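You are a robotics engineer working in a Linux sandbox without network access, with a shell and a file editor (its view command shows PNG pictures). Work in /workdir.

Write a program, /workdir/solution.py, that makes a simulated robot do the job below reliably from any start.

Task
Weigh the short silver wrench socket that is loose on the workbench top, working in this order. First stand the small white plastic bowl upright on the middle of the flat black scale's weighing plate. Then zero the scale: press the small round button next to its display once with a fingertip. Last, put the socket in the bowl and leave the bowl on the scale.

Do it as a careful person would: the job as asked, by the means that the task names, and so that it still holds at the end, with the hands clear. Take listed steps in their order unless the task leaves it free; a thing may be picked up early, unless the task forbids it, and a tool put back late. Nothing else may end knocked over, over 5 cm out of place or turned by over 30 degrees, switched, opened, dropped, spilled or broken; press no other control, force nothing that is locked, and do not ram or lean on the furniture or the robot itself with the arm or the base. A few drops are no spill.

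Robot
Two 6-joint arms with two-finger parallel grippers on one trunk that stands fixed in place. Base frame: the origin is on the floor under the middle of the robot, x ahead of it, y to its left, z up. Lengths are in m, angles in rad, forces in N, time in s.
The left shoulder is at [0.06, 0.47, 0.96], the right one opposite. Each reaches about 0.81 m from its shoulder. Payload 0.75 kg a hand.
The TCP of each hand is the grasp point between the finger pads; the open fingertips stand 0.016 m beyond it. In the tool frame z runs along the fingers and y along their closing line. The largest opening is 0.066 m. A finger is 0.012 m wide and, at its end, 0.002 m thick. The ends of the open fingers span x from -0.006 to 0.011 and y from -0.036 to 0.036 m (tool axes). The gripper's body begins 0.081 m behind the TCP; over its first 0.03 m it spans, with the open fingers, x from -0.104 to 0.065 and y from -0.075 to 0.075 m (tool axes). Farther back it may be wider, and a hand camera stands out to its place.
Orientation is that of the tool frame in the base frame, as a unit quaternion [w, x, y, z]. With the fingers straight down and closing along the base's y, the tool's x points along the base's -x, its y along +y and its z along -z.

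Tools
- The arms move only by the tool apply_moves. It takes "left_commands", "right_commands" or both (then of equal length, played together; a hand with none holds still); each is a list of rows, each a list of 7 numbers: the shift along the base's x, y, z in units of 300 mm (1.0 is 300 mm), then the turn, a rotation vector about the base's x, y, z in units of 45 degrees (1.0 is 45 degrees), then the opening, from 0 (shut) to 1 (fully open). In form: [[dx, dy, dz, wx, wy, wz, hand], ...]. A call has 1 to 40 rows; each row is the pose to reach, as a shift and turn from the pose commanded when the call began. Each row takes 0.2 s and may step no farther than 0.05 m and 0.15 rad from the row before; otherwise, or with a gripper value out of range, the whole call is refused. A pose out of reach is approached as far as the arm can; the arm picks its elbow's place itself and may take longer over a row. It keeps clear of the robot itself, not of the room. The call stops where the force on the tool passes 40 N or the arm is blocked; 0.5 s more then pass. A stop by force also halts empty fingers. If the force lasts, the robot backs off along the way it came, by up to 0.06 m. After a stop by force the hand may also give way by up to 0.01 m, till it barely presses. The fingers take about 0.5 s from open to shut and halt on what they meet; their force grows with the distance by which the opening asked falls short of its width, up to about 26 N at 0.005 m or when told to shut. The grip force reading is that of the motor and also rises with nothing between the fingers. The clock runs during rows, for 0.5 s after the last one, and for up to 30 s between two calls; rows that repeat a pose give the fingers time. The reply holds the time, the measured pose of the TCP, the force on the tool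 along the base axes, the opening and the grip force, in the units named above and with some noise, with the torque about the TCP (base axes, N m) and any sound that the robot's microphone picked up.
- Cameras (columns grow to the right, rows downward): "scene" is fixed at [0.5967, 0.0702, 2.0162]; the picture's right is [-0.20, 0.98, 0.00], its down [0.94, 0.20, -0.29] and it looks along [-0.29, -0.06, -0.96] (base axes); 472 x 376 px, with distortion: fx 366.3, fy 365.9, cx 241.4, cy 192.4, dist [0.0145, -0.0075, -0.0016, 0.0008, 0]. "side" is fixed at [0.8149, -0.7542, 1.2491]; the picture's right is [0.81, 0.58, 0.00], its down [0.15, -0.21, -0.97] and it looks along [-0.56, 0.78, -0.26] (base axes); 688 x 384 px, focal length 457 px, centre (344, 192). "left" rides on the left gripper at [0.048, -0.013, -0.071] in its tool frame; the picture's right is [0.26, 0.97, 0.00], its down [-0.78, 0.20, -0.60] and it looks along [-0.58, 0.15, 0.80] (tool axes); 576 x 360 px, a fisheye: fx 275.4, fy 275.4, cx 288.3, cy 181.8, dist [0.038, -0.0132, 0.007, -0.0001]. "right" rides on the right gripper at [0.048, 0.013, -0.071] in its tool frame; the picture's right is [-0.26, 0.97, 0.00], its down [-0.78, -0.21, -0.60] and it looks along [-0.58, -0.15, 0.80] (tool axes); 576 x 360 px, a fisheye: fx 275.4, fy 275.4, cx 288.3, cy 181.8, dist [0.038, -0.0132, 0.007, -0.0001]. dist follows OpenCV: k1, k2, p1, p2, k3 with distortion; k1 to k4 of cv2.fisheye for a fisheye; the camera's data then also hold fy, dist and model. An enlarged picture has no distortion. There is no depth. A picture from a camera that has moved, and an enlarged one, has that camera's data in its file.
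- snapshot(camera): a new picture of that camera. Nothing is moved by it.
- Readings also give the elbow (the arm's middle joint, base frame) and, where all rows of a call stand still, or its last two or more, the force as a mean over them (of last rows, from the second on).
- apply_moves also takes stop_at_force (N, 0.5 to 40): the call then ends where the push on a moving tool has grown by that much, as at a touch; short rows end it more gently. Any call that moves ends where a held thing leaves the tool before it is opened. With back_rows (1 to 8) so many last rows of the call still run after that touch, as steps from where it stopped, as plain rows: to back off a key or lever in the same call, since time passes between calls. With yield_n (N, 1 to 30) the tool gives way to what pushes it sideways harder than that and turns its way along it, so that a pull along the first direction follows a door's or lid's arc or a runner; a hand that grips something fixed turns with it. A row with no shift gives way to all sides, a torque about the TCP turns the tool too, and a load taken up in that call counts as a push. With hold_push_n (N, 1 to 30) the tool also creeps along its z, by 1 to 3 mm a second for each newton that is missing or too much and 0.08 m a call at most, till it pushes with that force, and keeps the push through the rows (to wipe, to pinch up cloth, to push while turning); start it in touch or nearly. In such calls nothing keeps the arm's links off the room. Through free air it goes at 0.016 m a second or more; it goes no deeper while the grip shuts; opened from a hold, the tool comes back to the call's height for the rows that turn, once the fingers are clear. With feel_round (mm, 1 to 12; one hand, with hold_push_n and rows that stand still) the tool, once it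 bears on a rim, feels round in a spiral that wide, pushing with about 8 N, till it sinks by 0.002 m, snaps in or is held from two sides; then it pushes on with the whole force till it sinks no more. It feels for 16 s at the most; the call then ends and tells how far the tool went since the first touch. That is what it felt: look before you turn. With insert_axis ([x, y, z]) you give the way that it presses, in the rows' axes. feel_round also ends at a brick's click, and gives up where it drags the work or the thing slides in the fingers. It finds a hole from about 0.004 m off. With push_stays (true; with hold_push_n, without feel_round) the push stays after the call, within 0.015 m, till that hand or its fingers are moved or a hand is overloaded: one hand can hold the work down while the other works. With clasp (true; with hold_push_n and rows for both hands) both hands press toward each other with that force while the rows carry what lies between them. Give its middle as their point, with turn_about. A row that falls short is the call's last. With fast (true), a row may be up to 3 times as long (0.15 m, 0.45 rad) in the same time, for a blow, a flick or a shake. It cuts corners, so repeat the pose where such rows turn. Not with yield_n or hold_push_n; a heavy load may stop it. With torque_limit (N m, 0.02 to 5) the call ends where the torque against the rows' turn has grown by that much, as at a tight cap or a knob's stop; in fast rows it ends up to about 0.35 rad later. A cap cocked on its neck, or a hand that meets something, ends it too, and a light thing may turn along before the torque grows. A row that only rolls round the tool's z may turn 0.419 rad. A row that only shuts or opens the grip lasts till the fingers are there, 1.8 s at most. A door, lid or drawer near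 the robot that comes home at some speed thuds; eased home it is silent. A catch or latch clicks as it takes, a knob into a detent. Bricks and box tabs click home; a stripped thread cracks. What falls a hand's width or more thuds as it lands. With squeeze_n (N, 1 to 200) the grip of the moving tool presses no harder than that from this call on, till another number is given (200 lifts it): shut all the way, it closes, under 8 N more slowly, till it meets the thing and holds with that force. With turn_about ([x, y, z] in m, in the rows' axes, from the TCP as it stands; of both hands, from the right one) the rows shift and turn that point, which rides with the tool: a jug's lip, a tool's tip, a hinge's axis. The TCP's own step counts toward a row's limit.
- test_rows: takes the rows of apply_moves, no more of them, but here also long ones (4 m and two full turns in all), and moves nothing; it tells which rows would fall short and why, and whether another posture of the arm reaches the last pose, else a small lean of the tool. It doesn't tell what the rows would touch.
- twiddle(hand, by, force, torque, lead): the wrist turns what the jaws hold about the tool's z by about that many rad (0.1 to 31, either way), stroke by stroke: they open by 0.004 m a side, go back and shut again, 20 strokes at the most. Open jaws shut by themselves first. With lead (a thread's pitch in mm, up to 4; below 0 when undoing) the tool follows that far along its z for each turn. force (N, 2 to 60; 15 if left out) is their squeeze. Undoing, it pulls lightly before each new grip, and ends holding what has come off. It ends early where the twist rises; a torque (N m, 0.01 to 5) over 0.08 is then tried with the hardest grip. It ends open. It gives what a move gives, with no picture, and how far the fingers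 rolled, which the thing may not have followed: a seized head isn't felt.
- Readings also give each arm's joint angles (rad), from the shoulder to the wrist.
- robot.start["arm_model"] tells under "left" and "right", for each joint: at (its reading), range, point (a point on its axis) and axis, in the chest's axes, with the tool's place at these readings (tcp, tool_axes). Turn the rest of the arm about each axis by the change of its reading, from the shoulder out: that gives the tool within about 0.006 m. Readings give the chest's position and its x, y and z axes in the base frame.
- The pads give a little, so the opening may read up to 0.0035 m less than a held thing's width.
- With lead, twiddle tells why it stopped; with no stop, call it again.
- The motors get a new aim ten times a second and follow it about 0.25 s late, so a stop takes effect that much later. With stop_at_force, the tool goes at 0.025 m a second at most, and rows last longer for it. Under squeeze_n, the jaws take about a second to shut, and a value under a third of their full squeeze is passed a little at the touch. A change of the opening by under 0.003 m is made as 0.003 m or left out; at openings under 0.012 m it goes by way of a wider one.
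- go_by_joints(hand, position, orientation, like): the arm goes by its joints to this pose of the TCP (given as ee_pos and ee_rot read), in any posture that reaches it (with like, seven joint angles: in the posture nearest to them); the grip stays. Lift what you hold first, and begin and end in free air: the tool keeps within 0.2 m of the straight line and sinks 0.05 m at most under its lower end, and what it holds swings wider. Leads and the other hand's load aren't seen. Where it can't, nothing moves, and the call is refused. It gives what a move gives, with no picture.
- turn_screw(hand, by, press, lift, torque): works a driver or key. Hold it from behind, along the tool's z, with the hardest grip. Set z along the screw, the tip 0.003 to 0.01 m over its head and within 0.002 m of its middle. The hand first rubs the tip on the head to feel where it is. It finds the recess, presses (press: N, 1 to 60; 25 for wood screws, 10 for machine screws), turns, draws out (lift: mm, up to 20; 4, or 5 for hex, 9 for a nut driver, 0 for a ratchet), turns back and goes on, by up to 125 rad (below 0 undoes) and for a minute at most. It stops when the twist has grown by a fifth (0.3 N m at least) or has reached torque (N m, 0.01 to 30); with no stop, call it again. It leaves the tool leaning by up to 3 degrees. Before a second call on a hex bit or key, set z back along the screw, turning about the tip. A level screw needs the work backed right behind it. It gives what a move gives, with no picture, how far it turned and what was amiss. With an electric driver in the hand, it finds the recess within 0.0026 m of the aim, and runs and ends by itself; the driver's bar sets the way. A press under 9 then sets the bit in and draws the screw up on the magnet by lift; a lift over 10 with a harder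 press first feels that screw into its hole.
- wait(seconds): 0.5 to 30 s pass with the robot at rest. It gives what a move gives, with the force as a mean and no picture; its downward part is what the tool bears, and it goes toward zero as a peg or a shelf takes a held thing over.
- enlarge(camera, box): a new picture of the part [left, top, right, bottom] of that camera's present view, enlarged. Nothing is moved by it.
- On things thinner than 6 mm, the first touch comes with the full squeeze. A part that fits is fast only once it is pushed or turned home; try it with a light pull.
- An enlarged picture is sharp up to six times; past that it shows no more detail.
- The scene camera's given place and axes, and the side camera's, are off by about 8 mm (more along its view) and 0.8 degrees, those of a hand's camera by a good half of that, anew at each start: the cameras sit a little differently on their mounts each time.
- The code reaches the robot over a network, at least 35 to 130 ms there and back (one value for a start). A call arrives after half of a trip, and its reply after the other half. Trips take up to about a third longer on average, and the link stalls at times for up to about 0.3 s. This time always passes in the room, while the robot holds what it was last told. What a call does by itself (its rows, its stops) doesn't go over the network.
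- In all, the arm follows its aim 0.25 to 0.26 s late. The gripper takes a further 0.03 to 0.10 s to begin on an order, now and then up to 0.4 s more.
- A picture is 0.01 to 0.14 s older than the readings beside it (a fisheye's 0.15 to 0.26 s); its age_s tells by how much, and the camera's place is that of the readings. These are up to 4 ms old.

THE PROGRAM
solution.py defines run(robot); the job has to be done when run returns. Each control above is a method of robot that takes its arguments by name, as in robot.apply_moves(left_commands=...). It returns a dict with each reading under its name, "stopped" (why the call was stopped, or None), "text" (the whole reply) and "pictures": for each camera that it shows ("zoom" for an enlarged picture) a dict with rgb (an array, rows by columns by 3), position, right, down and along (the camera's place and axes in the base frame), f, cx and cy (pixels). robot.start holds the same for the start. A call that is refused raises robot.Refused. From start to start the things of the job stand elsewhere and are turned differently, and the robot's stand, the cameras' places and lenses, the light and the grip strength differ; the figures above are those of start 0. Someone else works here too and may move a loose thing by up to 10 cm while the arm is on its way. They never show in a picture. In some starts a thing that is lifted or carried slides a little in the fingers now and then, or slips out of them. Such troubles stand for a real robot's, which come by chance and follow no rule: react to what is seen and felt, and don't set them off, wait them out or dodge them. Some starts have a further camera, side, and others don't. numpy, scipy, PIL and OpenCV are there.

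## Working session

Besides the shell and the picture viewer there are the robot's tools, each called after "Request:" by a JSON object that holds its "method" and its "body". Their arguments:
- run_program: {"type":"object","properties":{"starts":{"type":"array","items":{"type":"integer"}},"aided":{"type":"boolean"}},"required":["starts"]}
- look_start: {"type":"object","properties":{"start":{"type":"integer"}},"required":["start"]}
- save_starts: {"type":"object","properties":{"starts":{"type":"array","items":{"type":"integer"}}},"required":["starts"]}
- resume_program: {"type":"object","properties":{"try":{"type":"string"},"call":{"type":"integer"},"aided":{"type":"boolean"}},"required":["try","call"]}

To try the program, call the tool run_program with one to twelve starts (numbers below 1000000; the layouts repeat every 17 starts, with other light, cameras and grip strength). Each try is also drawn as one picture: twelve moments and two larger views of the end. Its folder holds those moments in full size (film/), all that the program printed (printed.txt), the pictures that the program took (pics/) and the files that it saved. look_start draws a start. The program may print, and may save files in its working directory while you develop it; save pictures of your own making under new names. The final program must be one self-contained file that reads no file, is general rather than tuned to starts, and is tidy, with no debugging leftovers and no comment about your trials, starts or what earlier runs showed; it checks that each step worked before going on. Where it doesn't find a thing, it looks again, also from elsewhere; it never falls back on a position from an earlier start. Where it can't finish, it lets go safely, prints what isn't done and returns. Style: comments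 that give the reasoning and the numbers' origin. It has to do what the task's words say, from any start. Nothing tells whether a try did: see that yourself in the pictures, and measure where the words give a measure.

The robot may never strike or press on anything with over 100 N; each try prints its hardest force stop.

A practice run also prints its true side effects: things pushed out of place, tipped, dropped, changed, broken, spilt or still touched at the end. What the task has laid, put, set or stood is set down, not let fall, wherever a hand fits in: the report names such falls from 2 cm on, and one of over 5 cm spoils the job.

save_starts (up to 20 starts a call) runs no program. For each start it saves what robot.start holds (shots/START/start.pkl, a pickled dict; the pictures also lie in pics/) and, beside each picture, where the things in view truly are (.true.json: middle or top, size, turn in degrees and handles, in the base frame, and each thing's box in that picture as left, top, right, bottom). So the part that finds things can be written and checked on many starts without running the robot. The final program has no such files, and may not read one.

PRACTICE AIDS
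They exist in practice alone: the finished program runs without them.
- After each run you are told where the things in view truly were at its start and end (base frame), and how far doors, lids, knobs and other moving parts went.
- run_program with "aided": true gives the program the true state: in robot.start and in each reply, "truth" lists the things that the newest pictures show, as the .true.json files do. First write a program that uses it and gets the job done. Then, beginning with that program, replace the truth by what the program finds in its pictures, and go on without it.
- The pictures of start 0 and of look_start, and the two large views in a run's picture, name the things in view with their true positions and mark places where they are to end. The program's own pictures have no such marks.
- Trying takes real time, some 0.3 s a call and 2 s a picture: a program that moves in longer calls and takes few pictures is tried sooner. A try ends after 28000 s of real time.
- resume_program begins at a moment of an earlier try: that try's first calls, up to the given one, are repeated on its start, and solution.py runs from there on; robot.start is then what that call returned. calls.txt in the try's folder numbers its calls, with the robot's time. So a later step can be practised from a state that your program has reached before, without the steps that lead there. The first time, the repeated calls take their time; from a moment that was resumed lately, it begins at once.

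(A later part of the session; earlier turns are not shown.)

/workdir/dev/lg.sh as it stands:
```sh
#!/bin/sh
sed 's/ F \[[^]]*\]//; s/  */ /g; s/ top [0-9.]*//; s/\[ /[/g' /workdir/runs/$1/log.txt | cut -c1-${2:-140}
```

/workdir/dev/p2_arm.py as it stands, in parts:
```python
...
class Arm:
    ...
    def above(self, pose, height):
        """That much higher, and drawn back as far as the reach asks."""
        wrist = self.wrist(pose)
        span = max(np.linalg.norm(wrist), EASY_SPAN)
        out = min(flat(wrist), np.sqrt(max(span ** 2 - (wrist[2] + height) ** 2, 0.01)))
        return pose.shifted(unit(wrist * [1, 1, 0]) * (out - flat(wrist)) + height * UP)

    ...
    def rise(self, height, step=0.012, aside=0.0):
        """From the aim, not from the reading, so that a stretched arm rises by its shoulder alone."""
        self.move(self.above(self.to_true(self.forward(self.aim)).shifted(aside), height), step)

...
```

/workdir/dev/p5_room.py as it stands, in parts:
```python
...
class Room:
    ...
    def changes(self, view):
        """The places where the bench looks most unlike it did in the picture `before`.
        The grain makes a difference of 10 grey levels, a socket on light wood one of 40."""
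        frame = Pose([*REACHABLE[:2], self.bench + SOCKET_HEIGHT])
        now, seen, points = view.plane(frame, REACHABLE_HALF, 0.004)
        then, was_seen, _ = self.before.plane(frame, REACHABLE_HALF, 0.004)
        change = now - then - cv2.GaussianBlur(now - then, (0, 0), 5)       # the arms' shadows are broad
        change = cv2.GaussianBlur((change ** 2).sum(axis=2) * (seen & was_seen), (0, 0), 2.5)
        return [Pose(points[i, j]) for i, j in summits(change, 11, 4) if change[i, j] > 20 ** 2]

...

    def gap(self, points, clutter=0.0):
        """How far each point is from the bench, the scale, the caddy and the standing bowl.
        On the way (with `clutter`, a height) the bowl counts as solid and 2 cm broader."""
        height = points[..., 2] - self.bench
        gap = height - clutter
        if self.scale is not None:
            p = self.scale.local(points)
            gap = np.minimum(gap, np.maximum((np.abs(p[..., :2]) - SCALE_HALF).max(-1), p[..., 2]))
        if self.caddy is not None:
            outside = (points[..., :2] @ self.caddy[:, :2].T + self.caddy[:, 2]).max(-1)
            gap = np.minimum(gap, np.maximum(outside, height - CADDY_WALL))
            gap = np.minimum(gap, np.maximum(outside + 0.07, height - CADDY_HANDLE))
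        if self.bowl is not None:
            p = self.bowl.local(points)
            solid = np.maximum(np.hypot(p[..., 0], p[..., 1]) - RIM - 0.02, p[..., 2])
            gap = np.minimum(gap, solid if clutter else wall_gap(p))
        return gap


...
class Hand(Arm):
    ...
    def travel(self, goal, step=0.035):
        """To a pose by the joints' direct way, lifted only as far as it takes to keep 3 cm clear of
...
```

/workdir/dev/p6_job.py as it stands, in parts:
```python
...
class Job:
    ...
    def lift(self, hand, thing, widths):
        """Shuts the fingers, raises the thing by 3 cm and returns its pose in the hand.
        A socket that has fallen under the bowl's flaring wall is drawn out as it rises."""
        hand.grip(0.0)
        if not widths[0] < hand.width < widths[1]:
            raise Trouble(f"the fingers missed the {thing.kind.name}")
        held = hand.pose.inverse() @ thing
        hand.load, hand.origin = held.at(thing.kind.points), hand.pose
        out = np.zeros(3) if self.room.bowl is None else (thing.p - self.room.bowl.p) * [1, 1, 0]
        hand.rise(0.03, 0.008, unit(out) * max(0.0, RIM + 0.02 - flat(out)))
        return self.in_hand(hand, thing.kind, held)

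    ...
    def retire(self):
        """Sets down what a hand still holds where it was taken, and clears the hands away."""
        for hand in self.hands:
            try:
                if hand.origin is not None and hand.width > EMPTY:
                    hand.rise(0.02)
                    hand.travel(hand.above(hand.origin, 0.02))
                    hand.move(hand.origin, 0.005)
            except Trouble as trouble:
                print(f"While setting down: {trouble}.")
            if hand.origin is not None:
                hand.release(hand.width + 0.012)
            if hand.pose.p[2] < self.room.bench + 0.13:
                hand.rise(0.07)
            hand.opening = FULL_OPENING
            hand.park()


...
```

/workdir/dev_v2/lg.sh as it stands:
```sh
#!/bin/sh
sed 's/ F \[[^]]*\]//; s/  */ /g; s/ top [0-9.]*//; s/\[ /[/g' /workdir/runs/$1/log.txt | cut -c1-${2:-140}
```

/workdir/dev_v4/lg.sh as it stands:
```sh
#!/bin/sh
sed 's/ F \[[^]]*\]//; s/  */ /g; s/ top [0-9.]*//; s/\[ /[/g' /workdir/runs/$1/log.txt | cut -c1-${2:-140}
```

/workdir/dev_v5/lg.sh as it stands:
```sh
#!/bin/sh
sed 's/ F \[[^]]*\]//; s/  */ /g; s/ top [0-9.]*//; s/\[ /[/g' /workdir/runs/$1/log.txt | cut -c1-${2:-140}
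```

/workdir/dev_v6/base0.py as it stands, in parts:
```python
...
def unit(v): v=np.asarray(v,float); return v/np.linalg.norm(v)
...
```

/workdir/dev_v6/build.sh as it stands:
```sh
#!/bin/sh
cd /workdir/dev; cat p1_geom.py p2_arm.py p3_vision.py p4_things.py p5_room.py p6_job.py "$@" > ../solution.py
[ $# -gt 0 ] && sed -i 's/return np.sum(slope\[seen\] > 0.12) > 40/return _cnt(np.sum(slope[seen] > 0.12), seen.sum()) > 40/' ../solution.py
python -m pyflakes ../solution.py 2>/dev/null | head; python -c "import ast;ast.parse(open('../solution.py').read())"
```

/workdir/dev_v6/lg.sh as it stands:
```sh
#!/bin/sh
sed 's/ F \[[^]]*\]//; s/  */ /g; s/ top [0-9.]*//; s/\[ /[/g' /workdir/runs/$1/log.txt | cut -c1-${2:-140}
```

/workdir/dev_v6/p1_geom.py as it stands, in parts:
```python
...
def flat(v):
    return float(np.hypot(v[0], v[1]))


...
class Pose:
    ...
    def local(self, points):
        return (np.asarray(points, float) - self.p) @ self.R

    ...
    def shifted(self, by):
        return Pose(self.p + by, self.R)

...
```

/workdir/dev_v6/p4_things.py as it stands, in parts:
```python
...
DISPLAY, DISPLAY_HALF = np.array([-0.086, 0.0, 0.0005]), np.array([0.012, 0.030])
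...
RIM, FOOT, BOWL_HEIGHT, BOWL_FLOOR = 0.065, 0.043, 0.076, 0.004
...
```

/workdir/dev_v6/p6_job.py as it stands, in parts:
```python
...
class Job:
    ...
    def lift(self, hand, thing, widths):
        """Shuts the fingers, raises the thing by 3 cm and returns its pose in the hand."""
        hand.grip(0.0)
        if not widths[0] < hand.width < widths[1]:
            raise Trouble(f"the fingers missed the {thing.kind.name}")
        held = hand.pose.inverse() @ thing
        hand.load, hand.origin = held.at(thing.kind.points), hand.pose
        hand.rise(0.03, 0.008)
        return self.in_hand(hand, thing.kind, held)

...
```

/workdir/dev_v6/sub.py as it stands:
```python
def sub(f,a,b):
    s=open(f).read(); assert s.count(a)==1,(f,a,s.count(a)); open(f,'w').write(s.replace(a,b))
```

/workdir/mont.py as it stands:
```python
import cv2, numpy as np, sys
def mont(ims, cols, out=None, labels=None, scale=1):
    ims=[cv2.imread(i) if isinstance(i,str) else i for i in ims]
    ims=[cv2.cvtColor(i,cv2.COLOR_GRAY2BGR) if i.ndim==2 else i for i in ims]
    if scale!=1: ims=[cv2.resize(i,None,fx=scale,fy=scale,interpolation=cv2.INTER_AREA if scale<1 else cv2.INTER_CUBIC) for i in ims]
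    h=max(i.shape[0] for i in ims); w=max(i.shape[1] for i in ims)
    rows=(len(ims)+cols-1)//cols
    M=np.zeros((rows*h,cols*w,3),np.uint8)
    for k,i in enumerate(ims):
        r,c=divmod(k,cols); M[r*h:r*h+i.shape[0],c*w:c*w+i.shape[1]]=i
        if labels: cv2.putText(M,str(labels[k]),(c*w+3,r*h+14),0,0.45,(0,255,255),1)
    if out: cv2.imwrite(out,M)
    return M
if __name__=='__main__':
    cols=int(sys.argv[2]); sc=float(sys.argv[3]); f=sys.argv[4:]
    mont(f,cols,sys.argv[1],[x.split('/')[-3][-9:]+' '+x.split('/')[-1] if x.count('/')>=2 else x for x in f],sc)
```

Request:
{"method": "run_program", "body": {"starts": [170,171,173,177,183,184], "aided": true}}

```text
start 170: the program ran to its end; ended at 286 s after 209 calls; force stops 0; side effects: none; picture: runs/035_start170/film.png
truly, at the start (base frame, m): plastic bowl middle [0.417, 0.069, 0.938], turned -72.0 degrees; parts scale pan top [0.488, -0.11, 0.918], turned -90.0 degrees; parts scale tare button middle [0.384, -0.165, 0.919], slid to -0.0 (shut 0.0, open 0.002); socket middle [0.533, -0.36, 0.92], turned 90.0 degrees; parts scale middle [0.47, -0.11, 0.909], turned -90.0 degrees; woodworking vise jaw middle [0.275, -0.37, 0.835], slid to 0.0 (shut -0.12, open 0.044); green mat middle [0.515, -0.41, 0.904], turned -90.0 degrees; ball-peen hammer middle [0.568, 0.425, 0.913], turned -6.0 degrees
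truly, at the end (base frame, m): plastic bowl middle [0.489, -0.11, 0.956], turned -82.0 degrees; parts scale pan top [0.488, -0.11, 0.918], turned -90.0 degrees; parts scale tare button middle [0.384, -0.165, 0.919], slid to -0.0 (shut 0.0, open 0.002); socket middle [0.5, -0.185, 0.932], turned 171.0 degrees; woodworking vise jaw middle [0.275, -0.37, 0.835], slid to 0.0 (shut -0.12, open 0.044); pliers jaw middle [0.473, -0.623, 0.908], turned to 0.0 degrees (shut 0.0, open 28.0); green mat middle [0.515, -0.41, 0.904], turned -90.0 degrees; combination pliers middle [0.475, -0.643, 0.908], turned -8.0 degrees; woodworking vise handle middle [0.222, -0.374, 0.741], turned to 0.0 degrees (shut 0.0, open 360.0)
truly, parts that move: parts scale tare button slides from 0 (shut) to 2 (open) mm: -0 at the start, -0 to 2 on the way, -0 at the end; woodworking vise jaw slides from -120 (shut) to 44 (open) mm: 0 at the start, 0 to 0 on the way, 0 at the end; pliers jaw turns from 0 (shut) to 28 (open) degrees: 0 at the start, 0 to 0 on the way, 0 at the end; woodworking vise handle turns from 0 (shut) to 360 (open) degrees: 0 at the start, 0 to 0 on the way, 0 at the end; right top bench drawer slides from 0 (shut) to 451 (open) mm: 0 at the start, 0 to 0 on the way, 0 at the end
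Trouble: the bowl is not where it was.
Trouble: dev drop.
Trouble: the socket has been moved.
Trouble: the fingers missed the socket.
Trouble: the fingers missed the socket.
Trouble: the fingers missed the socket.
Trouble: the fingers missed the socket.
Trouble: the fingers missed the socket.
Trouble: the fingers missed the socket.
Not done: putting the socket in the bowl.

start 171: the program ran to its end; ended at 242 s after 182 calls; force stops 0; side effects: none; picture: runs/035_start171/film.png
truly, at the start (base frame, m): plastic bowl middle [0.431, 0.132, 0.938], turned 100.0 degrees; parts scale pan top [0.488, -0.06, 0.918], turned -90.0 degrees; parts scale tare button middle [0.384, -0.115, 0.919], slid to -0.0 (shut 0.0, open 0.002); socket middle [0.532, -0.309, 0.92], turned 131.0 degrees; parts scale middle [0.47, -0.06, 0.909], turned -90.0 degrees; woodworking vise jaw middle [0.275, -0.32, 0.835], slid to 0.0 (shut -0.12, open 0.044); green mat middle [0.515, -0.36, 0.904], turned -90.0 degrees
truly, at the end (base frame, m): plastic bowl middle [0.482, -0.052, 0.956], turned 90.0 degrees; parts scale pan top [0.488, -0.06, 0.918], turned -90.0 degrees; parts scale tare button middle [0.384, -0.115, 0.919], slid to -0.0 (shut 0.0, open 0.002); socket middle [0.493, -0.121, 0.932], turned -146.0 degrees; pliers jaw middle [0.473, -0.573, 0.908], turned to 0.0 degrees (shut 0.0, open 28.0); combination pliers middle [0.475, -0.593, 0.908], turned -8.0 degrees; woodworking vise jaw middle [0.275, -0.32, 0.835], slid to 0.0 (shut -0.12, open 0.044); green mat middle [0.515, -0.36, 0.904], turned -90.0 degrees; woodworking vise handle middle [0.222, -0.324, 0.741], turned to 0.0 degrees (shut 0.0, open 360.0)
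truly, parts that move: parts scale tare button slides from 0 (shut) to 2 (open) mm: -0 at the start, -0 to 2 on the way, -0 at the end; woodworking vise jaw slides from -120 (shut) to 44 (open) mm: 0 at the start, 0 to 0 on the way, 0 at the end; pliers jaw turns from 0 (shut) to 28 (open) degrees: 0 at the start, 0 to 0 on the way, 0 at the end; woodworking vise handle turns from 0 (shut) to 360 (open) degrees: 0 at the start, 0 to 0 on the way, 0 at the end; right top bench drawer slides from 0 (shut) to 451 (open) mm: 0 at the start, 0 to 0 on the way, 0 at the end
Trouble: dev drop.
Trouble: the fingers missed the socket.
Trouble: the fingers missed the socket.
Trouble: the fingers missed the socket.
Trouble: the fingers missed the socket.
Trouble: the fingers missed the socket.
Trouble: the fingers missed the socket.
Not done: putting the socket in the bowl.

start 173: the program ran to its end; ended at 193 s after 133 calls; force stops 0; side effects: none; picture: runs/035_start173/film.png
truly, at the start (base frame, m): plastic bowl middle [0.512, 0.129, 0.938], turned -105.0 degrees; parts scale pan top [0.588, -0.06, 0.918], turned -90.0 degrees; parts scale tare button middle [0.484, -0.115, 0.919], slid to -0.0 (shut 0.0, open 0.002); socket middle [0.661, -0.343, 0.92], turned -164.0 degrees; woodworking vise jaw middle [0.375, -0.32, 0.835], slid to 0.0 (shut -0.12, open 0.044); parts scale middle [0.57, -0.06, 0.909], turned -90.0 degrees; green mat middle [0.615, -0.36, 0.904], turned -90.0 degrees; woodworking vise handle middle [0.322, -0.324, 0.741], turned to 0.0 degrees (shut 0.0, open 360.0)
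truly, at the end (base frame, m): plastic bowl middle [0.591, -0.059, 0.956], turned -113.0 degrees; parts scale pan top [0.588, -0.06, 0.918], turned -90.0 degrees; parts scale tare button middle [0.484, -0.115, 0.919], slid to -0.0 (shut 0.0, open 0.002); socket middle [0.614, -0.049, 0.935], turned -50.0 degrees; woodworking vise jaw middle [0.375, -0.32, 0.835], slid to 0.0 (shut -0.12, open 0.044); pliers jaw middle [0.573, -0.573, 0.908], turned to 0.0 degrees (shut 0.0, open 28.0); combination pliers middle [0.575, -0.593, 0.908], turned -8.0 degrees; woodworking vise handle middle [0.322, -0.324, 0.741], turned to 0.0 degrees (shut 0.0, open 360.0)
truly, parts that move: parts scale tare button slides from 0 (shut) to 2 (open) mm: -0 at the start, -0 to 2 on the way, -0 at the end; woodworking vise jaw slides from -120 (shut) to 44 (open) mm: 0 at the start, 0 to 0 on the way, 0 at the end; woodworking vise handle turns from 0 (shut) to 360 (open) degrees: 0 at the start, 0 to 0 on the way, 0 at the end; pliers jaw turns from 0 (shut) to 28 (open) degrees: 0 at the start, 0 to 0 on the way, 0 at the end; right top bench drawer slides from 0 (shut) to 451 (open) mm: 0 at the start, 0 to 0 on the way, 0 at the end
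Trouble: no hand can carry the bowl to the plate.
Trouble: dev drop.
Trouble: the socket has been moved.
Done: the socket is in the bowl, on the scale that was zeroed with that bowl.

start 177: the program ran to its end; ended at 306 s after 244 calls; force stops 0; side effects: none; picture: runs/035_start177/film.png
truly, at the start (base frame, m): plastic bowl middle [0.54, 0.066, 0.938], turned 167.0 degrees; parts scale pan top [0.538, -0.11, 0.918], turned -90.0 degrees; parts scale tare button middle [0.434, -0.165, 0.919], slid to -0.0 (shut 0.0, open 0.002); socket middle [0.602, -0.416, 0.92], turned -126.0 degrees; parts scale middle [0.52, -0.11, 0.909], turned -90.0 degrees; woodworking vise jaw middle [0.325, -0.37, 0.835], slid to 0.0 (shut -0.12, open 0.044); green mat middle [0.565, -0.41, 0.904], turned -90.0 degrees
truly, at the end (base frame, m): plastic bowl middle [0.537, -0.098, 0.956], turned 143.0 degrees; parts scale pan top [0.538, -0.11, 0.918], turned -90.0 degrees; parts scale tare button middle [0.434, -0.165, 0.919], slid to -0.0 (shut 0.0, open 0.002); socket middle [0.552, -0.171, 0.932], turned -27.0 degrees; woodworking vise jaw middle [0.325, -0.37, 0.835], slid to 0.0 (shut -0.12, open 0.044); pliers jaw middle [0.523, -0.623, 0.908], turned to 0.0 degrees (shut 0.0, open 28.0); green mat middle [0.565, -0.41, 0.904], turned -90.0 degrees; combination pliers middle [0.525, -0.643, 0.908], turned -8.0 degrees; woodworking vise handle middle [0.272, -0.374, 0.741], turned to 0.0 degrees (shut 0.0, open 360.0)
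truly, parts that move: parts scale tare button slides from 0 (shut) to 2 (open) mm: -0 at the start, -0 to 2 on the way, -0 at the end; woodworking vise jaw slides from -120 (shut) to 44 (open) mm: 0 at the start, 0 to 0 on the way, 0 at the end; pliers jaw turns from 0 (shut) to 28 (open) degrees: 0 at the start, 0 to 0 on the way, 0 at the end; woodworking vise handle turns from 0 (shut) to 360 (open) degrees: 0 at the start, 0 to 0 on the way, 0 at the end; right top bench drawer slides from 0 (shut) to 451 (open) mm: 0 at the start, 0 to 0 on the way, 0 at the end
Trouble: the bowl has been moved.
Trouble: dev drop.
Trouble: the socket has been moved.
Trouble: the fingers missed the socket.
Trouble: the fingers missed the socket.
Trouble: the fingers missed the socket.
Trouble: the fingers missed the socket.
Trouble: the fingers missed the socket.
Trouble: the fingers missed the socket.
Not done: putting the socket in the bowl.

start 183: the program ran to its end; ended at 564 s after 384 calls; force stops 0; side effects: bowl tipped; picture: runs/035_start183/film.png
truly, at the start (base frame, m): plastic bowl middle [0.546, 0.167, 0.938], turned -89.0 degrees; parts scale pan top [0.538, -0.01, 0.918], turned -90.0 degrees; parts scale tare button middle [0.434, -0.065, 0.919], slid to -0.0 (shut 0.0, open 0.002); socket middle [0.532, -0.201, 0.92], turned 145.0 degrees; parts scale middle [0.52, -0.01, 0.909], turned -90.0 degrees; woodworking vise jaw middle [0.325, -0.27, 0.835], slid to 0.0 (shut -0.12, open 0.044)
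truly, at the end (base frame, m): plastic bowl middle [0.535, -0.056, 0.97], turned -157.0 degrees; parts scale pan top [0.538, -0.01, 0.918], turned -90.0 degrees; parts scale tare button middle [0.434, -0.065, 0.919], slid to -0.0 (shut 0.0, open 0.002); socket middle [0.53, -0.089, 0.935], turned -154.0 degrees; pliers jaw middle [0.523, -0.523, 0.908], turned to 0.0 degrees (shut 0.0, open 28.0); combination pliers middle [0.525, -0.543, 0.908], turned -8.0 degrees; woodworking vise jaw middle [0.325, -0.27, 0.835], slid to 0.0 (shut -0.12, open 0.044); green mat middle [0.565, -0.31, 0.904], turned -90.0 degrees
truly, parts that move: parts scale tare button slides from 0 (shut) to 2 (open) mm: -0 at the start, -0 to 2 on the way, -0 at the end; woodworking vise jaw slides from -120 (shut) to 44 (open) mm: 0 at the start, 0 to 0 on the way, 0 at the end; pliers jaw turns from 0 (shut) to 28 (open) degrees: 0 at the start, 0 to 0 on the way, 0 at the end; right top bench drawer slides from 0 (shut) to 451 (open) mm: 0 at the start, 0 to 0 on the way, 0 at the end; woodworking vise handle turns from 0 (shut) to 360 (open) degrees: 0 at the start, 0 to 0 on the way, 0 at the end
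Trouble: the bowl has been moved.
Trouble: dev drop.
Trouble: the bowl has been moved.
Trouble: the bowl is not to be seen.
Trouble: the bowl is not to be seen.
Trouble: the bowl is not to be seen.
Trouble: the bowl is not to be seen.
Trouble: the bowl is not to be seen.
Trouble: the bowl is not to be seen.
Not done: standing the bowl on the scale, zeroing the scale, putting the socket in the bowl.

start 184: the program ran to its end; ended at 256 s after 190 calls; force stops 0; side effects: none; picture: runs/035_start184/film.png
truly, at the start (base frame, m): plastic bowl middle [0.485, 0.262, 0.938], turned 177.0 degrees; parts scale pan top [0.488, 0.09, 0.918], turned -90.0 degrees; parts scale tare button middle [0.384, 0.035, 0.919], slid to -0.0 (shut 0.0, open 0.002); socket middle [0.441, -0.161, 0.92], turned -47.0 degrees; combination pliers middle [0.475, -0.443, 0.908], turned -8.0 degrees; pliers jaw middle [0.473, -0.423, 0.908], turned to 0.0 degrees (shut 0.0, open 28.0); parts scale middle [0.47, 0.09, 0.909], turned -90.0 degrees; green mat middle [0.515, -0.21, 0.904], turned -90.0 degrees; sandpaper sheet middle [0.612, -0.627, 0.903], its own corners [[0.482, -0.541, 0.903], [0.622, -0.783, 0.903], [0.743, -0.713, 0.903], [0.603, -0.471, 0.903]], 100% lying open; wooden lath middle [0.63, -0.61, 0.913], turned -78.0 degrees; woodworking vise jaw middle [0.275, -0.17, 0.835], slid to 0.0 (shut -0.12, open 0.044)
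truly, at the end (base frame, m): plastic bowl middle [0.489, 0.089, 0.956], turned 154.0 degrees; parts scale pan top [0.488, 0.09, 0.918], turned -90.0 degrees; parts scale tare button middle [0.384, 0.035, 0.919], slid to -0.0 (shut 0.0, open 0.002); socket middle [0.498, 0.083, 0.936], turned -152.0 degrees; combination pliers middle [0.475, -0.443, 0.908], turned -8.0 degrees; pliers jaw middle [0.473, -0.423, 0.908], turned to 0.0 degrees (shut 0.0, open 28.0); woodworking vise jaw middle [0.275, -0.17, 0.835], slid to 0.0 (shut -0.12, open 0.044); green mat middle [0.515, -0.21, 0.904], turned -90.0 degrees
truly, parts that move: parts scale tare button slides from 0 (shut) to 2 (open) mm: -0 at the start, -0 to 2 on the way, -0 at the end; pliers jaw turns from 0 (shut) to 28 (open) degrees: 0 at the start, 0 to 0 on the way, 0 at the end; woodworking vise jaw slides from -120 (shut) to 44 (open) mm: 0 at the start, 0 to 0 on the way, 0 at the end; right top bench drawer slides from 0 (shut) to 451 (open) mm: 0 at the start, 0 to 0 on the way, 0 at the end; woodworking vise handle turns from 0 (shut) to 360 (open) degrees: 0 at the start, 0 to 0 on the way, 0 at the end
Trouble: dev drop.
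Done: the socket is in the bowl, on the scale that was zeroed with that bowl.
```

```bash
cd /workdir/dev; for s in 170 171; do echo == $s; ./lg.sh 035_start$s 150 | awk '/FAULT/{c=1} c' | head -62 | grep -v "NONE\|count\|filled\|plan\|relay"; done; echo == 183;  ./lg.sh 035_start183 150 | grep -B12 -A55 FAULT | grep -v "NONE\|count\|filled"
```

```text
== 170
126.2 FAULT at r 0.082 [501.7 -244.8 980.8]
126.2 PRINT Trouble: dev drop.
128.8 move#87 r to [502.1 -245.1 1050.5] lean 32 bend 0.78 err [-0.9 -1.4 -0. ] w 0.0375
134.1 move#88 r to [253.2 -481.6 1140.6] lean 1 bend 1.48 err [-1.2 0.5 0. ] w 0.0655
134.1 locate#89 bowl scene OK seen 1.00 match 1.00 -guess [-0.6 3.1 14.8] tilt 0.1 -true [-10.6 -5.3 3.3] 0
134.1 find bowl [478.9 -118.5 982.5]
134.1 locate#90 scale scene OK seen 0.94 match 0.97 -guess [-0. 0. 0.3] tilt 1.3 -true [-11.2 -8.2 -11.2] 0
134.1 find scale [458.8 -118.3 906.5]
134.1 off centre True [2.1 -0.2]
134.1 locate#94 socket-ly scene OK seen 1.00 match 0.65 -guess [4. -15. 0.] tilt 0.0 -true [-126. 46. -28.2] 0
134.1 find socket [374.9 -135.6 932.1]
140.0 move#96 r to [364.3 -135. 1008.2] lean 15 bend 1.16 err [-1.6 -0.7 0.8] w 0.0655
141.1 locate#98 socket-ly hand OK seen 1.00 match 0.70 -guess [-7. 26. 0.] tilt 0.0 -true [-132.1 75.4 -12.7] 0
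141.1 locate#99 socket-ly scene OK seen 0.23 match 1.08 -guess [-2. 20. 0.] tilt 0.0 -true [-127.1 69.4 -12.7] 0
141.1 moved? socket True
141.1 PRINT Trouble: the socket has been moved.
144.2 move#100 r to [364.3 -135. 1078.2] lean 15 bend 0.90 err [-0.5 0.1 0.3] w 0.0655
148.3 move#101 r to [253.2 -481.6 1140.6] lean 1 bend 1.48 err [-0.3 0.7 0.3] w 0.0655
148.3 locate#102 bowl scene OK seen 1.00 match 1.00 -guess [-0.6 3.1 14.8] tilt 0.1 -true [-10.6 -5.3 3.3] 0
148.3 find bowl [478.9 -118.5 982.5]
148.3 locate#103 scale scene OK seen 0.94 match 0.97 -guess [0. 0.1 0.6] tilt 1.2 -true [-11.2 -8.2 -10.9] 0
148.3 find scale [458.8 -118.3 906.5]
148.3 off centre True [2.1 -0.2]
148.3 locate#107 socket-ly scene OK seen 1.00 match 0.65 -guess [4. -15. 0.] tilt 0.0 -true [-126. 46. -28.2] 0
148.3 find socket [374.9 -135.6 932.1]
154.3 move#109 r to [364.3 -135. 1008.2] lean 15 bend 1.16 err [-1.6 0.5 1.5] w 0.0655
155.4 locate#111 socket-ly hand OK seen 1.00 match 0.68 -guess [-7. 26. 0.] tilt 0.0 -true [-132.1 75.4 -12.7] 0
155.4 locate#112 socket-ly scene OK seen 0.23 match 1.06 -guess [-3. 14. 0.] tilt 0.0 -true [-128.1 63.4 -12.7] 0
155.4 moved? socket True
155.4 adjust r [0.2 -37.6 -19.4] [0.8 1.1 0.1]
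158.1 move#113 r to [369.5 -135.3 963.8] lean 15 bend 1.18 err [-1.3 1.1 -0.3] w 0.0655
159.2 locate#115 socket-ly hand OK seen 1.00 match 0.65 -guess [-5. -12. 0.] tilt 0.0 -true [-130.1 37.4 -12.7] 0
159.2 adjust r [5.2 -25.6 -19.4] [0.8 1.1 0.1]
162.1 move#116 r to [374.7 -135.6 929.5] lean 15 bend 1.31 err [0.1 0.7 1. ] w 0.0495
162.1 settle [0.1 0.7 1. ]
== 171
 95.9 FAULT at r 0.077 [505.3 -163.4 975.8]
 95.9 PRINT Trouble: dev drop.
 98.5 move#72 r to [504.8 -162.4 1044.3] lean 32 bend 0.71 err [-0.1 -0.9 -0.5] w 0.0372
103.6 move#73 r to [260.8 -460.8 1133.6] lean 2 bend 1.48 err [-0.1 0.2 0.9] w 0.0660
103.6 locate#74 bowl scene OK seen 1.00 match 1.00 -guess [-2.2 0.9 7.1] tilt 0.5 -true [-2.9 10.3 -10.2] 0
103.6 find bowl [481.3 -42.7 976.7]
103.6 locate#75 scale scene OK seen 0.96 match 0.96 -guess [0.2 -0.1 -0.6] tilt 0.6 -true [-0.9 10. -17.9] 0
103.6 find scale [468.9 -49.9 900.7]
103.6 off centre True [-5.6 7.3]
103.6 locate#80 socket-ly scene OK seen 1.00 match 0.64 -guess [1. -8. 0.] tilt 0.0 -true [-110. 57. -34.1] 0
103.6 find socket [380. -61.7 926.2]
109.8 move#81 r to [369.4 -62.1 1002.3] lean 15 bend 0.96 err [-0.9 -0.1 1.6] w 0.0660
110.9 locate#83 socket-ly hand OK seen 1.00 match 0.70 -guess [-11. 4. 0.] tilt 0.0 -true [-124. 63.3 -18.5] 0
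110.9 moved? socket None
110.9 adjust r [11.9 5.2 -26.5] [-1.5 0.4 3.1]
113.3 move#85 r to [374.5 -61.9 958. ] lean 15 bend 1.09 err [0.4 0.8 0.2] w 0.0660
114.3 locate#87 socket-ly hand OK seen 1.00 match 0.65 -guess [-9. 3. 0.] tilt 0.0 -true [-122. 62.3 -18.5] 0
114.3 adjust r [20.9 2.2 -26.5] [-1.5 0.4 3.1]
117.2 move#88 r to [379.7 -61.7 923.7] lean 15 bend 1.17 err [-0.2 0.6 0.1] w 0.0499
117.2 settle [-0.2 0.6 0.1]
118.5 grip 0.0 0.0
118.5 PRINT Trouble: the fingers missed the socket.
121.1 move#90 r to [379.7 -61.7 993.7] lean 15 bend 0.98 err [-2.2 0.7 0.6] w 0.0000
126.0 move#91 r to [280.8 -467.8 1133.6] lean 2 bend 1.48 err [2.6 0.1 0.4] w 0.0660
126.0 locate#92 bowl scene OK seen 1.00 match 1.00 -guess [-2.3 1. 7.1] tilt 0.5 -true [-2.9 10.3 -10.2] 0
126.0 find bowl [481.3 -42.7 976.7]
126.0 locate#93 scale scene OK seen 0.96 match 0.96 -guess [0.1 -0. -0.4] tilt 0.7 -true [-1. 10.1 -17.7] 0
126.0 find scale [468.9 -49.9 900.7]
126.0 off centre True [-5.6 7.3]
126.0 locate#98 socket-ly scene OK seen 1.00 match 0.64 -guess [1. -8. 0.] tilt 0.0 -true [-110. 57. -34.1] 0
126.0 find socket [380. -61.7 926.2]
132.5 move#99 r to [369.4 -62.1 1002.3] lean 15 bend 0.98 err [-0.6 -0.5 0.2] w 0.0660
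133.6 locate#101 socket-ly hand OK seen 1.00 match 0.68 -guess [4. -1. 0.] tilt 0.0 -true [-109. 58.3 -18.5] 0
== 183
112.1 settle [-0.9 1.8 0.2]
113.3 grip 0.0 0.0249
115.3 TRUE socket [531. -200. 951.] by [-1. 0. 31.] tilt 1 yaw 148.0
115.3 move#81 r to [544.2 -213.6 966.2] lean 15 bend 0.96 err [-0.7 0.5 -0.6] w 0.0249
116.3 locate#83 socket hand OK seen 0.77 match 1.00 -guess [2. 1.4 -2.4] tilt 0.9 -true [14.5 -12.3 -8.1] 1
116.3 plan reach into the bowl [0.0244] 0.1s
120.3 TRUE socket [533. -130. 952.] by [2. 70. 0.] tilt 15 yaw -154.0
120.3 move#84 r to [547.2 -148.4 970.2] lean 32 bend 0.78 err [0.7 -1.1 -1.1] w 0.0249
122.8 TRUE socket [532. -94. 941.] by [-1. 36. -11.] tilt 15 yaw -154.0
122.8 move#85 r to [548. -113.4 960.2] lean 32 bend 0.67 err [-0.1 -0.5 -2.4] w 0.0249
125.0 TRUE socket [533. -90. 932.] by [1. 4. -9.] tilt 0 yaw -152.0
127.4 move#87 r to [547. -153.4 1000.2] lean 32 bend 0.70 err [1. -0.7 1.8] w 0.0370
127.4 FAULT at r 0.082 [548. -154.1 1002. ]
127.4 PRINT Trouble: dev drop.
130.0 move#88 r to [527.3 -162.5 1070.2] lean 32 bend 0.59 err [0.2 -2.2 1.1] w 0.0370
134.7 move#89 r to [273.4 -477.5 1153.5] lean 2 bend 1.48 err [-1.3 0. -0.6] w 0.0659
134.7 locate#90 bowl scene OK seen 1.00 match 1.00 -guess [-2.9 0.7 7.7] tilt 0.1 -true [6.4 -10.7 8.5] 0
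134.7 find bowl [550.4 -22.3 994.8]
134.7 locate#91 scale scene OK seen 0.91 match 0.92 -guess [-0.1 0. 0.2] tilt 0.2 -true [11.2 -11.4 1. ] 0
134.7 find scale [531.3 -21.4 918.8]
134.7 off centre True [1.1 -0.8]
134.7 locate#96 socket-ly scene OK seen 1.00 match 0.65 -guess [5. -8. 0.] tilt 0.0 -true [-86. 54. -16.] 0
134.7 locate#97 socket scene OK seen 0.72 match 1.00 -guess [1.1 1.1 29.4] tilt 0.6 -true [6.1 -8.9 12.2] 0
134.7 find socket [543.1 -100.8 946.8]
134.7 plan reach the socket [0.0198, 'right', 0.009] 0.5s
134.7 relay 0.0198 None
134.7 plan reach the socket [1.0391] 0.0s
142.2 move#99 r to [535.1 -119.3 1030.2] lean 25 bend 0.59 err [-0.1 0.1 1.6] w 0.0659
143.3 locate#101 socket hand OK seen 1.00 match 0.98 -guess [3.2 -2.7 -3.8] tilt 0.9 -true [13.3 -13.5 -3. ] 0
143.3 locate#102 socket scene OK seen 0.39 match 1.00 -guess [0.6 -0.1 -1.6] tilt 0.8 -true [10.7 -10.9 -0.8] 0
143.3 moved? socket False
143.3 adjust r [10.2 -4.8 -2.5] [0.3 -2.3 0.5]
143.3 plan reach the socket [1.0411] 0.0s
145.8 move#103 r to [538.8 -111.2 987.1] lean 25 bend 0.70 err [-0.5 1. 0.9] w 0.0659
146.9 locate#105 socket hand OK seen 1.00 match 1.00 -guess [0.5 0.1 -2. ] tilt 0.5 -true [10.6 -10.8 -1.2] 0
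146.9 adjust r [9.7 -4.9 -0.6] [0.3 -2.3 0.5]
149.9 move#106 r to [542. -103.4 954. ] lean 25 bend 0.75 err [0.4 0.2 1.4] w 0.0498
149.9 settle [0.4 0.2 1.4]
151.1 grip 0.0 0.0256
153.1 TRUE socket [530. -98. 960.] by [-2. -9. 28.] tilt 1 yaw -152.0
153.1 move#108 r to [541.5 -109.5 984. ] lean 25 bend 0.69 err [-1. -1.2 -1.7] w 0.0256
154.1 locate#110 socket hand OK seen 0.77 match 1.00 -guess [0.8 1.3 -1.5] tilt 0.9 -true [12.3 -9.8 -1.2] 0
154.1 plan reach into the bowl [0.0222] 0.1s
157.1 TRUE plastic bowl [541. 0. 956.] by [0. 11. 0.] tilt 0 yaw -114.0
157.1 TRUE socket [529. -18. 1030.] by [-1. 80. 68.] tilt 9 yaw -177.0
157.1 move#111 r to [538.3 -33.9 1050.5] lean 34 bend 0.34 err [-0.8 0.3 -2.4] w 0.0256
158.2 locate#113 bowl hand OK seen 0.51 match 0.91 -guess [3.4 11. -4.3] tilt 0.4 -true [12.8 -11.4 -3.6] 0
158.2 locate#114 bowl scene OK seen 0.47 match 1.00 -guess [-3.9 11.6 11.1] tilt 0.3 -true [5.4 -10.7 11.9] 0
158.2 moved? bowl True
158.2 PRINT Trouble: the bowl has been moved.
159.9 TRUE socket [522. -25. 1052.] by [-7. -7. 22.] tilt 9 yaw -177.0
159.9 move#115 r to [530.9 -40.9 1070.5] lean 34 bend 0.34 err [-0.2 -0.2 -0. ] w 0.0256
162.4 TRUE plastic bowl [533. -47. 974.] by [-8. -47. 18.] tilt 65 yaw -119.0
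162.4 TRUE socket [533. -88. 962.] by [11. -63. -90.] tilt 1 yaw -152.0
162.4 move#116 r to [542.6 -102.5 973.8] lean 25 bend 0.69 err [0.3 1.1 9.6] w 0.0256
164.6 TRUE plastic bowl [538. -57. 970.] by [5. -10. -4.] tilt 77 yaw -155.0
164.6 TRUE socket [534. -89. 935.] by [1. -1. -27.] tilt 1 yaw -152.0
164.6 move#117 r to [542.6 -102.5 953.8] lean 25 bend 0.75 err [1.3 -0.4 3.1] w 0.0256
165.8 grip 0.0376 0.0377
168.4 TRUE plastic bowl [535. -56. 970.] by [-3. 1. 0.] tilt 77 yaw -157.0
```

```bash
cd /workdir/dev; for s in 170 171 177 173 184; do echo == $s; ./lg.sh 035_start$s 150 | awk '/FAULT/{c=1} c' | awk '/find socket/{print; exit} /socket/' ; done; cd ../runs; python3 /workdir/mont.py /workdir/m.png 4 0.9 035_start170/fit_089_bowl.jpg 035_start171/fit_074_bowl.jpg $(ls 035_start177/fit_*_bowl.jpg | tail -1) $(ls 035_start173/fit_*_bowl.jpg | tail -4 | head -1)
```

```text
== 170
134.1 locate#92 socket scene NONE seen 1.00 match 0.00 -guess [-27.6 -5.8 0.4] tilt 0.0 -true [-3.9 -192.6 -29.1] 0
134.1 locate#94 socket scene NONE seen 1.00 match 0.33 -guess [1.4 18.4 -3.9] tilt 0.5 -true [-128.6 79.4 -33.3] 0
134.1 locate#94 socket-in scene NONE seen 1.00 match 0.42 -guess [3.7 12. 7.1] tilt 0.0 -true [-126.3 73. -22.4] 0
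134.1 locate#94 socket-ly scene OK seen 1.00 match 0.65 -guess [4. -15. 0.] tilt 0.0 -true [-126. 46. -28.2] 0
134.1 locate#95 socket scene NONE seen 1.00 match 0.00 -guess [7. -18.9 -0.6] tilt 0.0 -true [33. -201.9 -30.1] 0
134.1 locate#95 socket-in scene NONE seen 1.00 match 0.00 -guess [7.7 -20.3 0.9] tilt 0.0 -true [33.7 -203.3 -28.6] 0
134.1 locate#95 socket-ly scene NONE seen 1.00 match 0.12 -guess [-5. -7. 0.] tilt 0.0 -true [21. -190. -28.2] 0
134.1 find socket [374.9 -135.6 932.1]
== 171
103.6 locate#77 socket scene NONE seen 1.00 match 0.00 -guess [7.2 -21. 0.6] tilt 0.0 -true [45. -199.3 -34.7] 0
103.6 locate#79 socket scene NONE seen 1.00 match 0.00 -guess [7.3 -19.8 0.1] tilt 0.0 -true [48.3 -198.8 -35.2] 0
103.6 locate#79 socket-in scene NONE seen 1.00 match 0.00 -guess [2.7 -18.5 0.3] tilt 0.0 -true [43.7 -197.5 -35. ] 0
103.6 locate#79 socket-ly scene NONE seen 1.00 match 0.13 -guess [-10. -4. 0.] tilt 0.0 -true [31. -183. -34.1] 0
103.6 locate#80 socket scene NONE seen 1.00 match 0.38 -guess [-1.5 16.3 7.9] tilt 0.1 -true [-112.5 81.3 -27.5] 0
103.6 locate#80 socket-in scene NONE seen 1.00 match 0.40 -guess [-2.3 11.9 6.6] tilt 0.1 -true [-113.3 76.9 -28.7] 0
103.6 locate#80 socket-ly scene OK seen 1.00 match 0.64 -guess [1. -8. 0.] tilt 0.0 -true [-110. 57. -34.1] 0
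103.6 find socket [380. -61.7 926.2]
== 177
158.1 locate#113 socket scene NONE seen 1.00 match 0.10 -guess [-29.6 11.2 0.1] tilt 0.0 -true [8.8 -222.6 -35.4] 0
158.1 locate#115 socket scene NONE seen 0.37 match 0.40 -guess [11.5 2.5 -0.8] tilt 0.0 -true [-54.5 1.5 -36.3] 0
158.1 locate#115 socket-in scene NONE seen 0.28 match 0.45 -guess [2.8 5.7 0.3] tilt 0.0 -true [-63.2 4.7 -35.2] 0
158.1 locate#115 socket-ly scene NONE seen 1.00 match 0.46 -guess [-6. -20. -0.] tilt 0.0 -true [-72. -21. -34.3] 0
158.1 locate#116 socket scene NONE seen 0.33 match 1.00 -guess [-19.4 -2.4 3.8] tilt 0.1 -true [-13.4 8.6 -31.7] 0
158.1 locate#116 socket-in scene NONE seen 0.50 match 0.55 -guess [-18.7 -7.5 -1.6] tilt 0.0 -true [-12.7 3.5 -37.1] 0
158.1 locate#116 socket-ly scene NONE seen 0.38 match 0.84 -guess [-18. -3. -0.] tilt 0.0 -true [-12. 8. -34.3] 0
158.1 locate#117 socket scene NONE seen 1.00 match 0.02 -guess [-17.8 0.4 0.3] tilt 0.0 -true [20.2 -232.6 -35.2] 0
158.1 locate#117 socket-in scene NONE seen 1.00 match 0.03 -guess [18.5 1.6 -2. ] tilt 0.0 -true [56.5 -231.4 -37.5] 0
158.1 locate#117 socket-ly scene NONE seen 1.00 match 0.12 -guess [-16. -6. -0.] tilt 0.0 -true [22. -239. -34.3] 0
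158.1 locate#118 socket scene NONE seen 0.91 match 0.37 -guess [2.5 17.5 8.6] tilt 0.4 -true [-123.5 84.5 -26.9] 0
158.1 locate#118 socket-in scene NONE seen 0.68 match 0.59 -guess [5.2 11.8 -1.3] tilt 0.0 -true [-120.8 78.8 -36.8] 0
158.1 locate#118 socket-ly scene OK seen 0.75 match 0.68 -guess [0. -14. -0.] tilt 0.0 -true [-126. 53. -34.3] 0
158.1 find socket [431. -114.6 926.1]
== 173
133.8 locate#88 socket scene NONE seen 1.00 match 0.00 -guess [20.2 18.7 -0.5] tilt 0.0 -true [123.4 -149.2 -11.4] 90
133.8 locate#90 socket scene NONE seen 1.00 match 0.37 -guess [-12.8 5.7 0.9] tilt 0.0 -true [-22.8 -0.3 -10. ] 90
133.8 locate#90 socket-in scene NONE seen 1.00 match 0.45 -guess [3.5 4.9 0.8] tilt 0.0 -true [-6.5 -1.1 -10.1] 90
133.8 locate#90 socket-ly scene OK seen 1.00 match 0.92 -guess [6. 1. 0.] tilt 0.0 -true [-4. -5. -9.7] 90
133.8 locate#91 socket scene NONE seen 1.00 match 0.00 -guess [-19.2 5. 0.2] tilt 0.0 -true [78.8 -157. -10.7] 90
133.8 locate#91 socket-in scene NONE seen 1.00 match 0.00 -guess [-19.7 4. 0.5] tilt 0.0 -true [78.3 -158. -10.4] 90
133.8 locate#91 socket-ly scene NONE seen 1.00 match 0.10 -guess [-19. 18. 0.] tilt 0.0 -true [79. -144. -9.7] 90
133.8 find socket [552.4 -187.3 913.7]
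== 184
172.6 locate#133 socket scene NONE seen 1.00 match 0.24 -guess [-12.8 22.3 -1.9] tilt 0.2 -true [-37.9 -54.4 -15.2] 0
172.6 locate#135 socket scene OK seen 1.00 match 0.87 -guess [-0.7 -5.1 32.6] tilt 0.4 -true [2.3 9.9 19.3] 0
172.6 locate#136 socket scene NONE seen 1.00 match 0.12 -guess [-19.1 -2.4 4.7] tilt 0.1 -true [-36.1 -163.4 -8.5] 0
172.6 locate#136 socket-in scene NONE seen 1.00 match 0.20 -guess [-15.7 -0.9 1.2] tilt 0.0 -true [-32.7 -161.9 -12.1] 0
172.6 locate#136 socket-ly scene NONE seen 1.00 match 0.30 -guess [-20. 0. -0.] tilt 0.0 -true [-37. -161. -12.] 0
172.6 locate#137 socket scene NONE seen 1.00 match 0.35 -guess [0.2 20.1 -8.6] tilt 0.5 -true [-76.8 99.1 -21.8] 0
172.6 locate#137 socket-in scene NONE seen 1.00 match 0.45 -guess [0.8 10. 6.5] tilt 0.0 -true [-76.2 89. -6.8] 0
172.6 locate#137 socket-ly scene OK seen 1.00 match 0.62 -guess [1. -9. -0.] tilt 0.0 -true [-76. 70. -12.] 0
172.6 locate#138 socket scene NONE seen 0.44 match 0.21 -guess [-9.7 8.2 0.9] tilt 0.0 -true [85.3 163.2 -12.4] 0
172.6 locate#138 socket-in scene NONE seen 0.35 match 0.14 -guess [-18.1 12.7 -0.8] tilt 0.0 -true [76.9 167.7 -14.1] 0
172.6 locate#138 socket-ly scene NONE seen 0.30 match 0.58 -guess [-10. 3. -0.] tilt 0.0 -true [85. 158. -12.] 0
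172.6 find socket [465.9 26.2 950.7]
```

View /workdir/m.png

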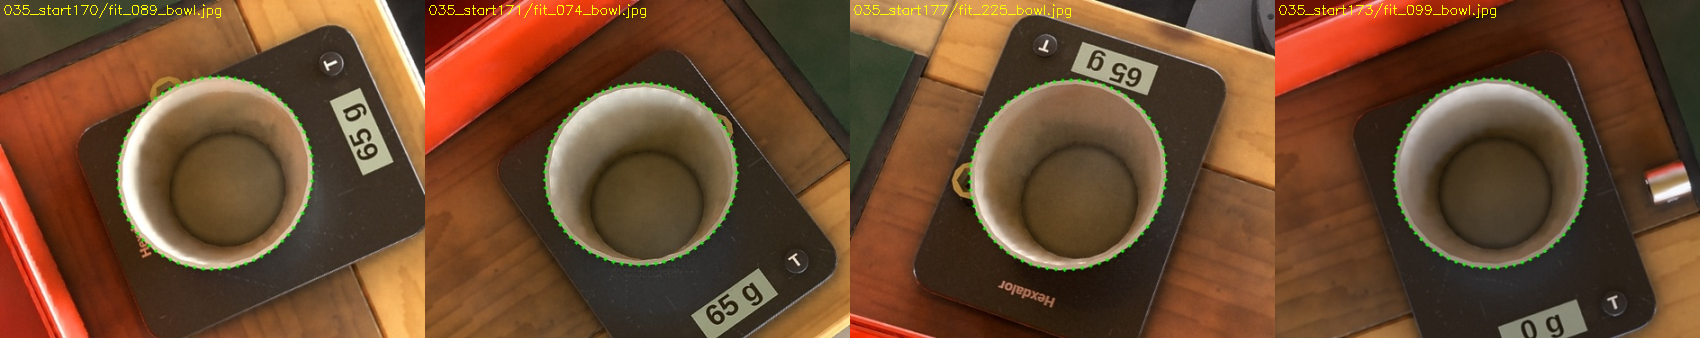

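```bash
cd /workdir/dev; python3 - <<'E'
from sub import sub
sub('p6_job.py','''        """Shuts the fingers, raises the thing by 3 cm and returns its pose in the hand.
        A socket that has fallen under the bowl's flaring wall is drawn out as it rises."""''','''        """Shuts the fingers, raises the thing by 3 cm and returns its pose in the hand."""''')
sub('p6_job.py','''        out = np.zeros(3) if self.room.bowl is None else (thing.p - self.room.bowl.p) * [1, 1, 0]
        hand.rise(0.03, 0.008, unit(out) * max(0.0, RIM + 0.02 - flat(out)))
''','''        hand.rise(0.03, 0.008, self.room.outward(hand.origin.p))
''')
sub('p6_job.py','''                    hand.travel(hand.above(hand.origin, 0.02))
''','''                    hand.travel(hand.above(hand.origin.shifted(self.room.outward(hand.origin.p)), 0.02))
''')
sub('p5_room.py','''        The grain makes a difference of 10 grey levels, a socket on light wood one of 40."""''','''        The grain makes a difference of 10 grey levels, a socket on light wood one of 40.
        The display's changing figures are left out."""''')
sub('p5_room.py','''        change = now - then - cv2''','''        seen &= np.any(np.abs(self.scale.local(points) - DISPLAY)[..., :2] > DISPLAY_HALF + 0.005, axis=2)
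        change = now - then - cv2''')
sub('p5_room.py','''    def gap(self, points, clutter=0.0):''','''    def outward(self, point):
        """The level shift that takes a fallen socket out from under the bowl's flaring wall,
        to where it can be lifted straight up; none for one that stands free."""
        out = np.zeros(3) if self.bowl is None else (point - self.bowl.p) * [1, 1, 0]
        return unit(out) * max(0.0, RIM + 0.04 - flat(out))

    def gap(self, points, clutter=0.0):''')
E
./build.sh dbg.py f_rim.py
```

```text
(no output)
```

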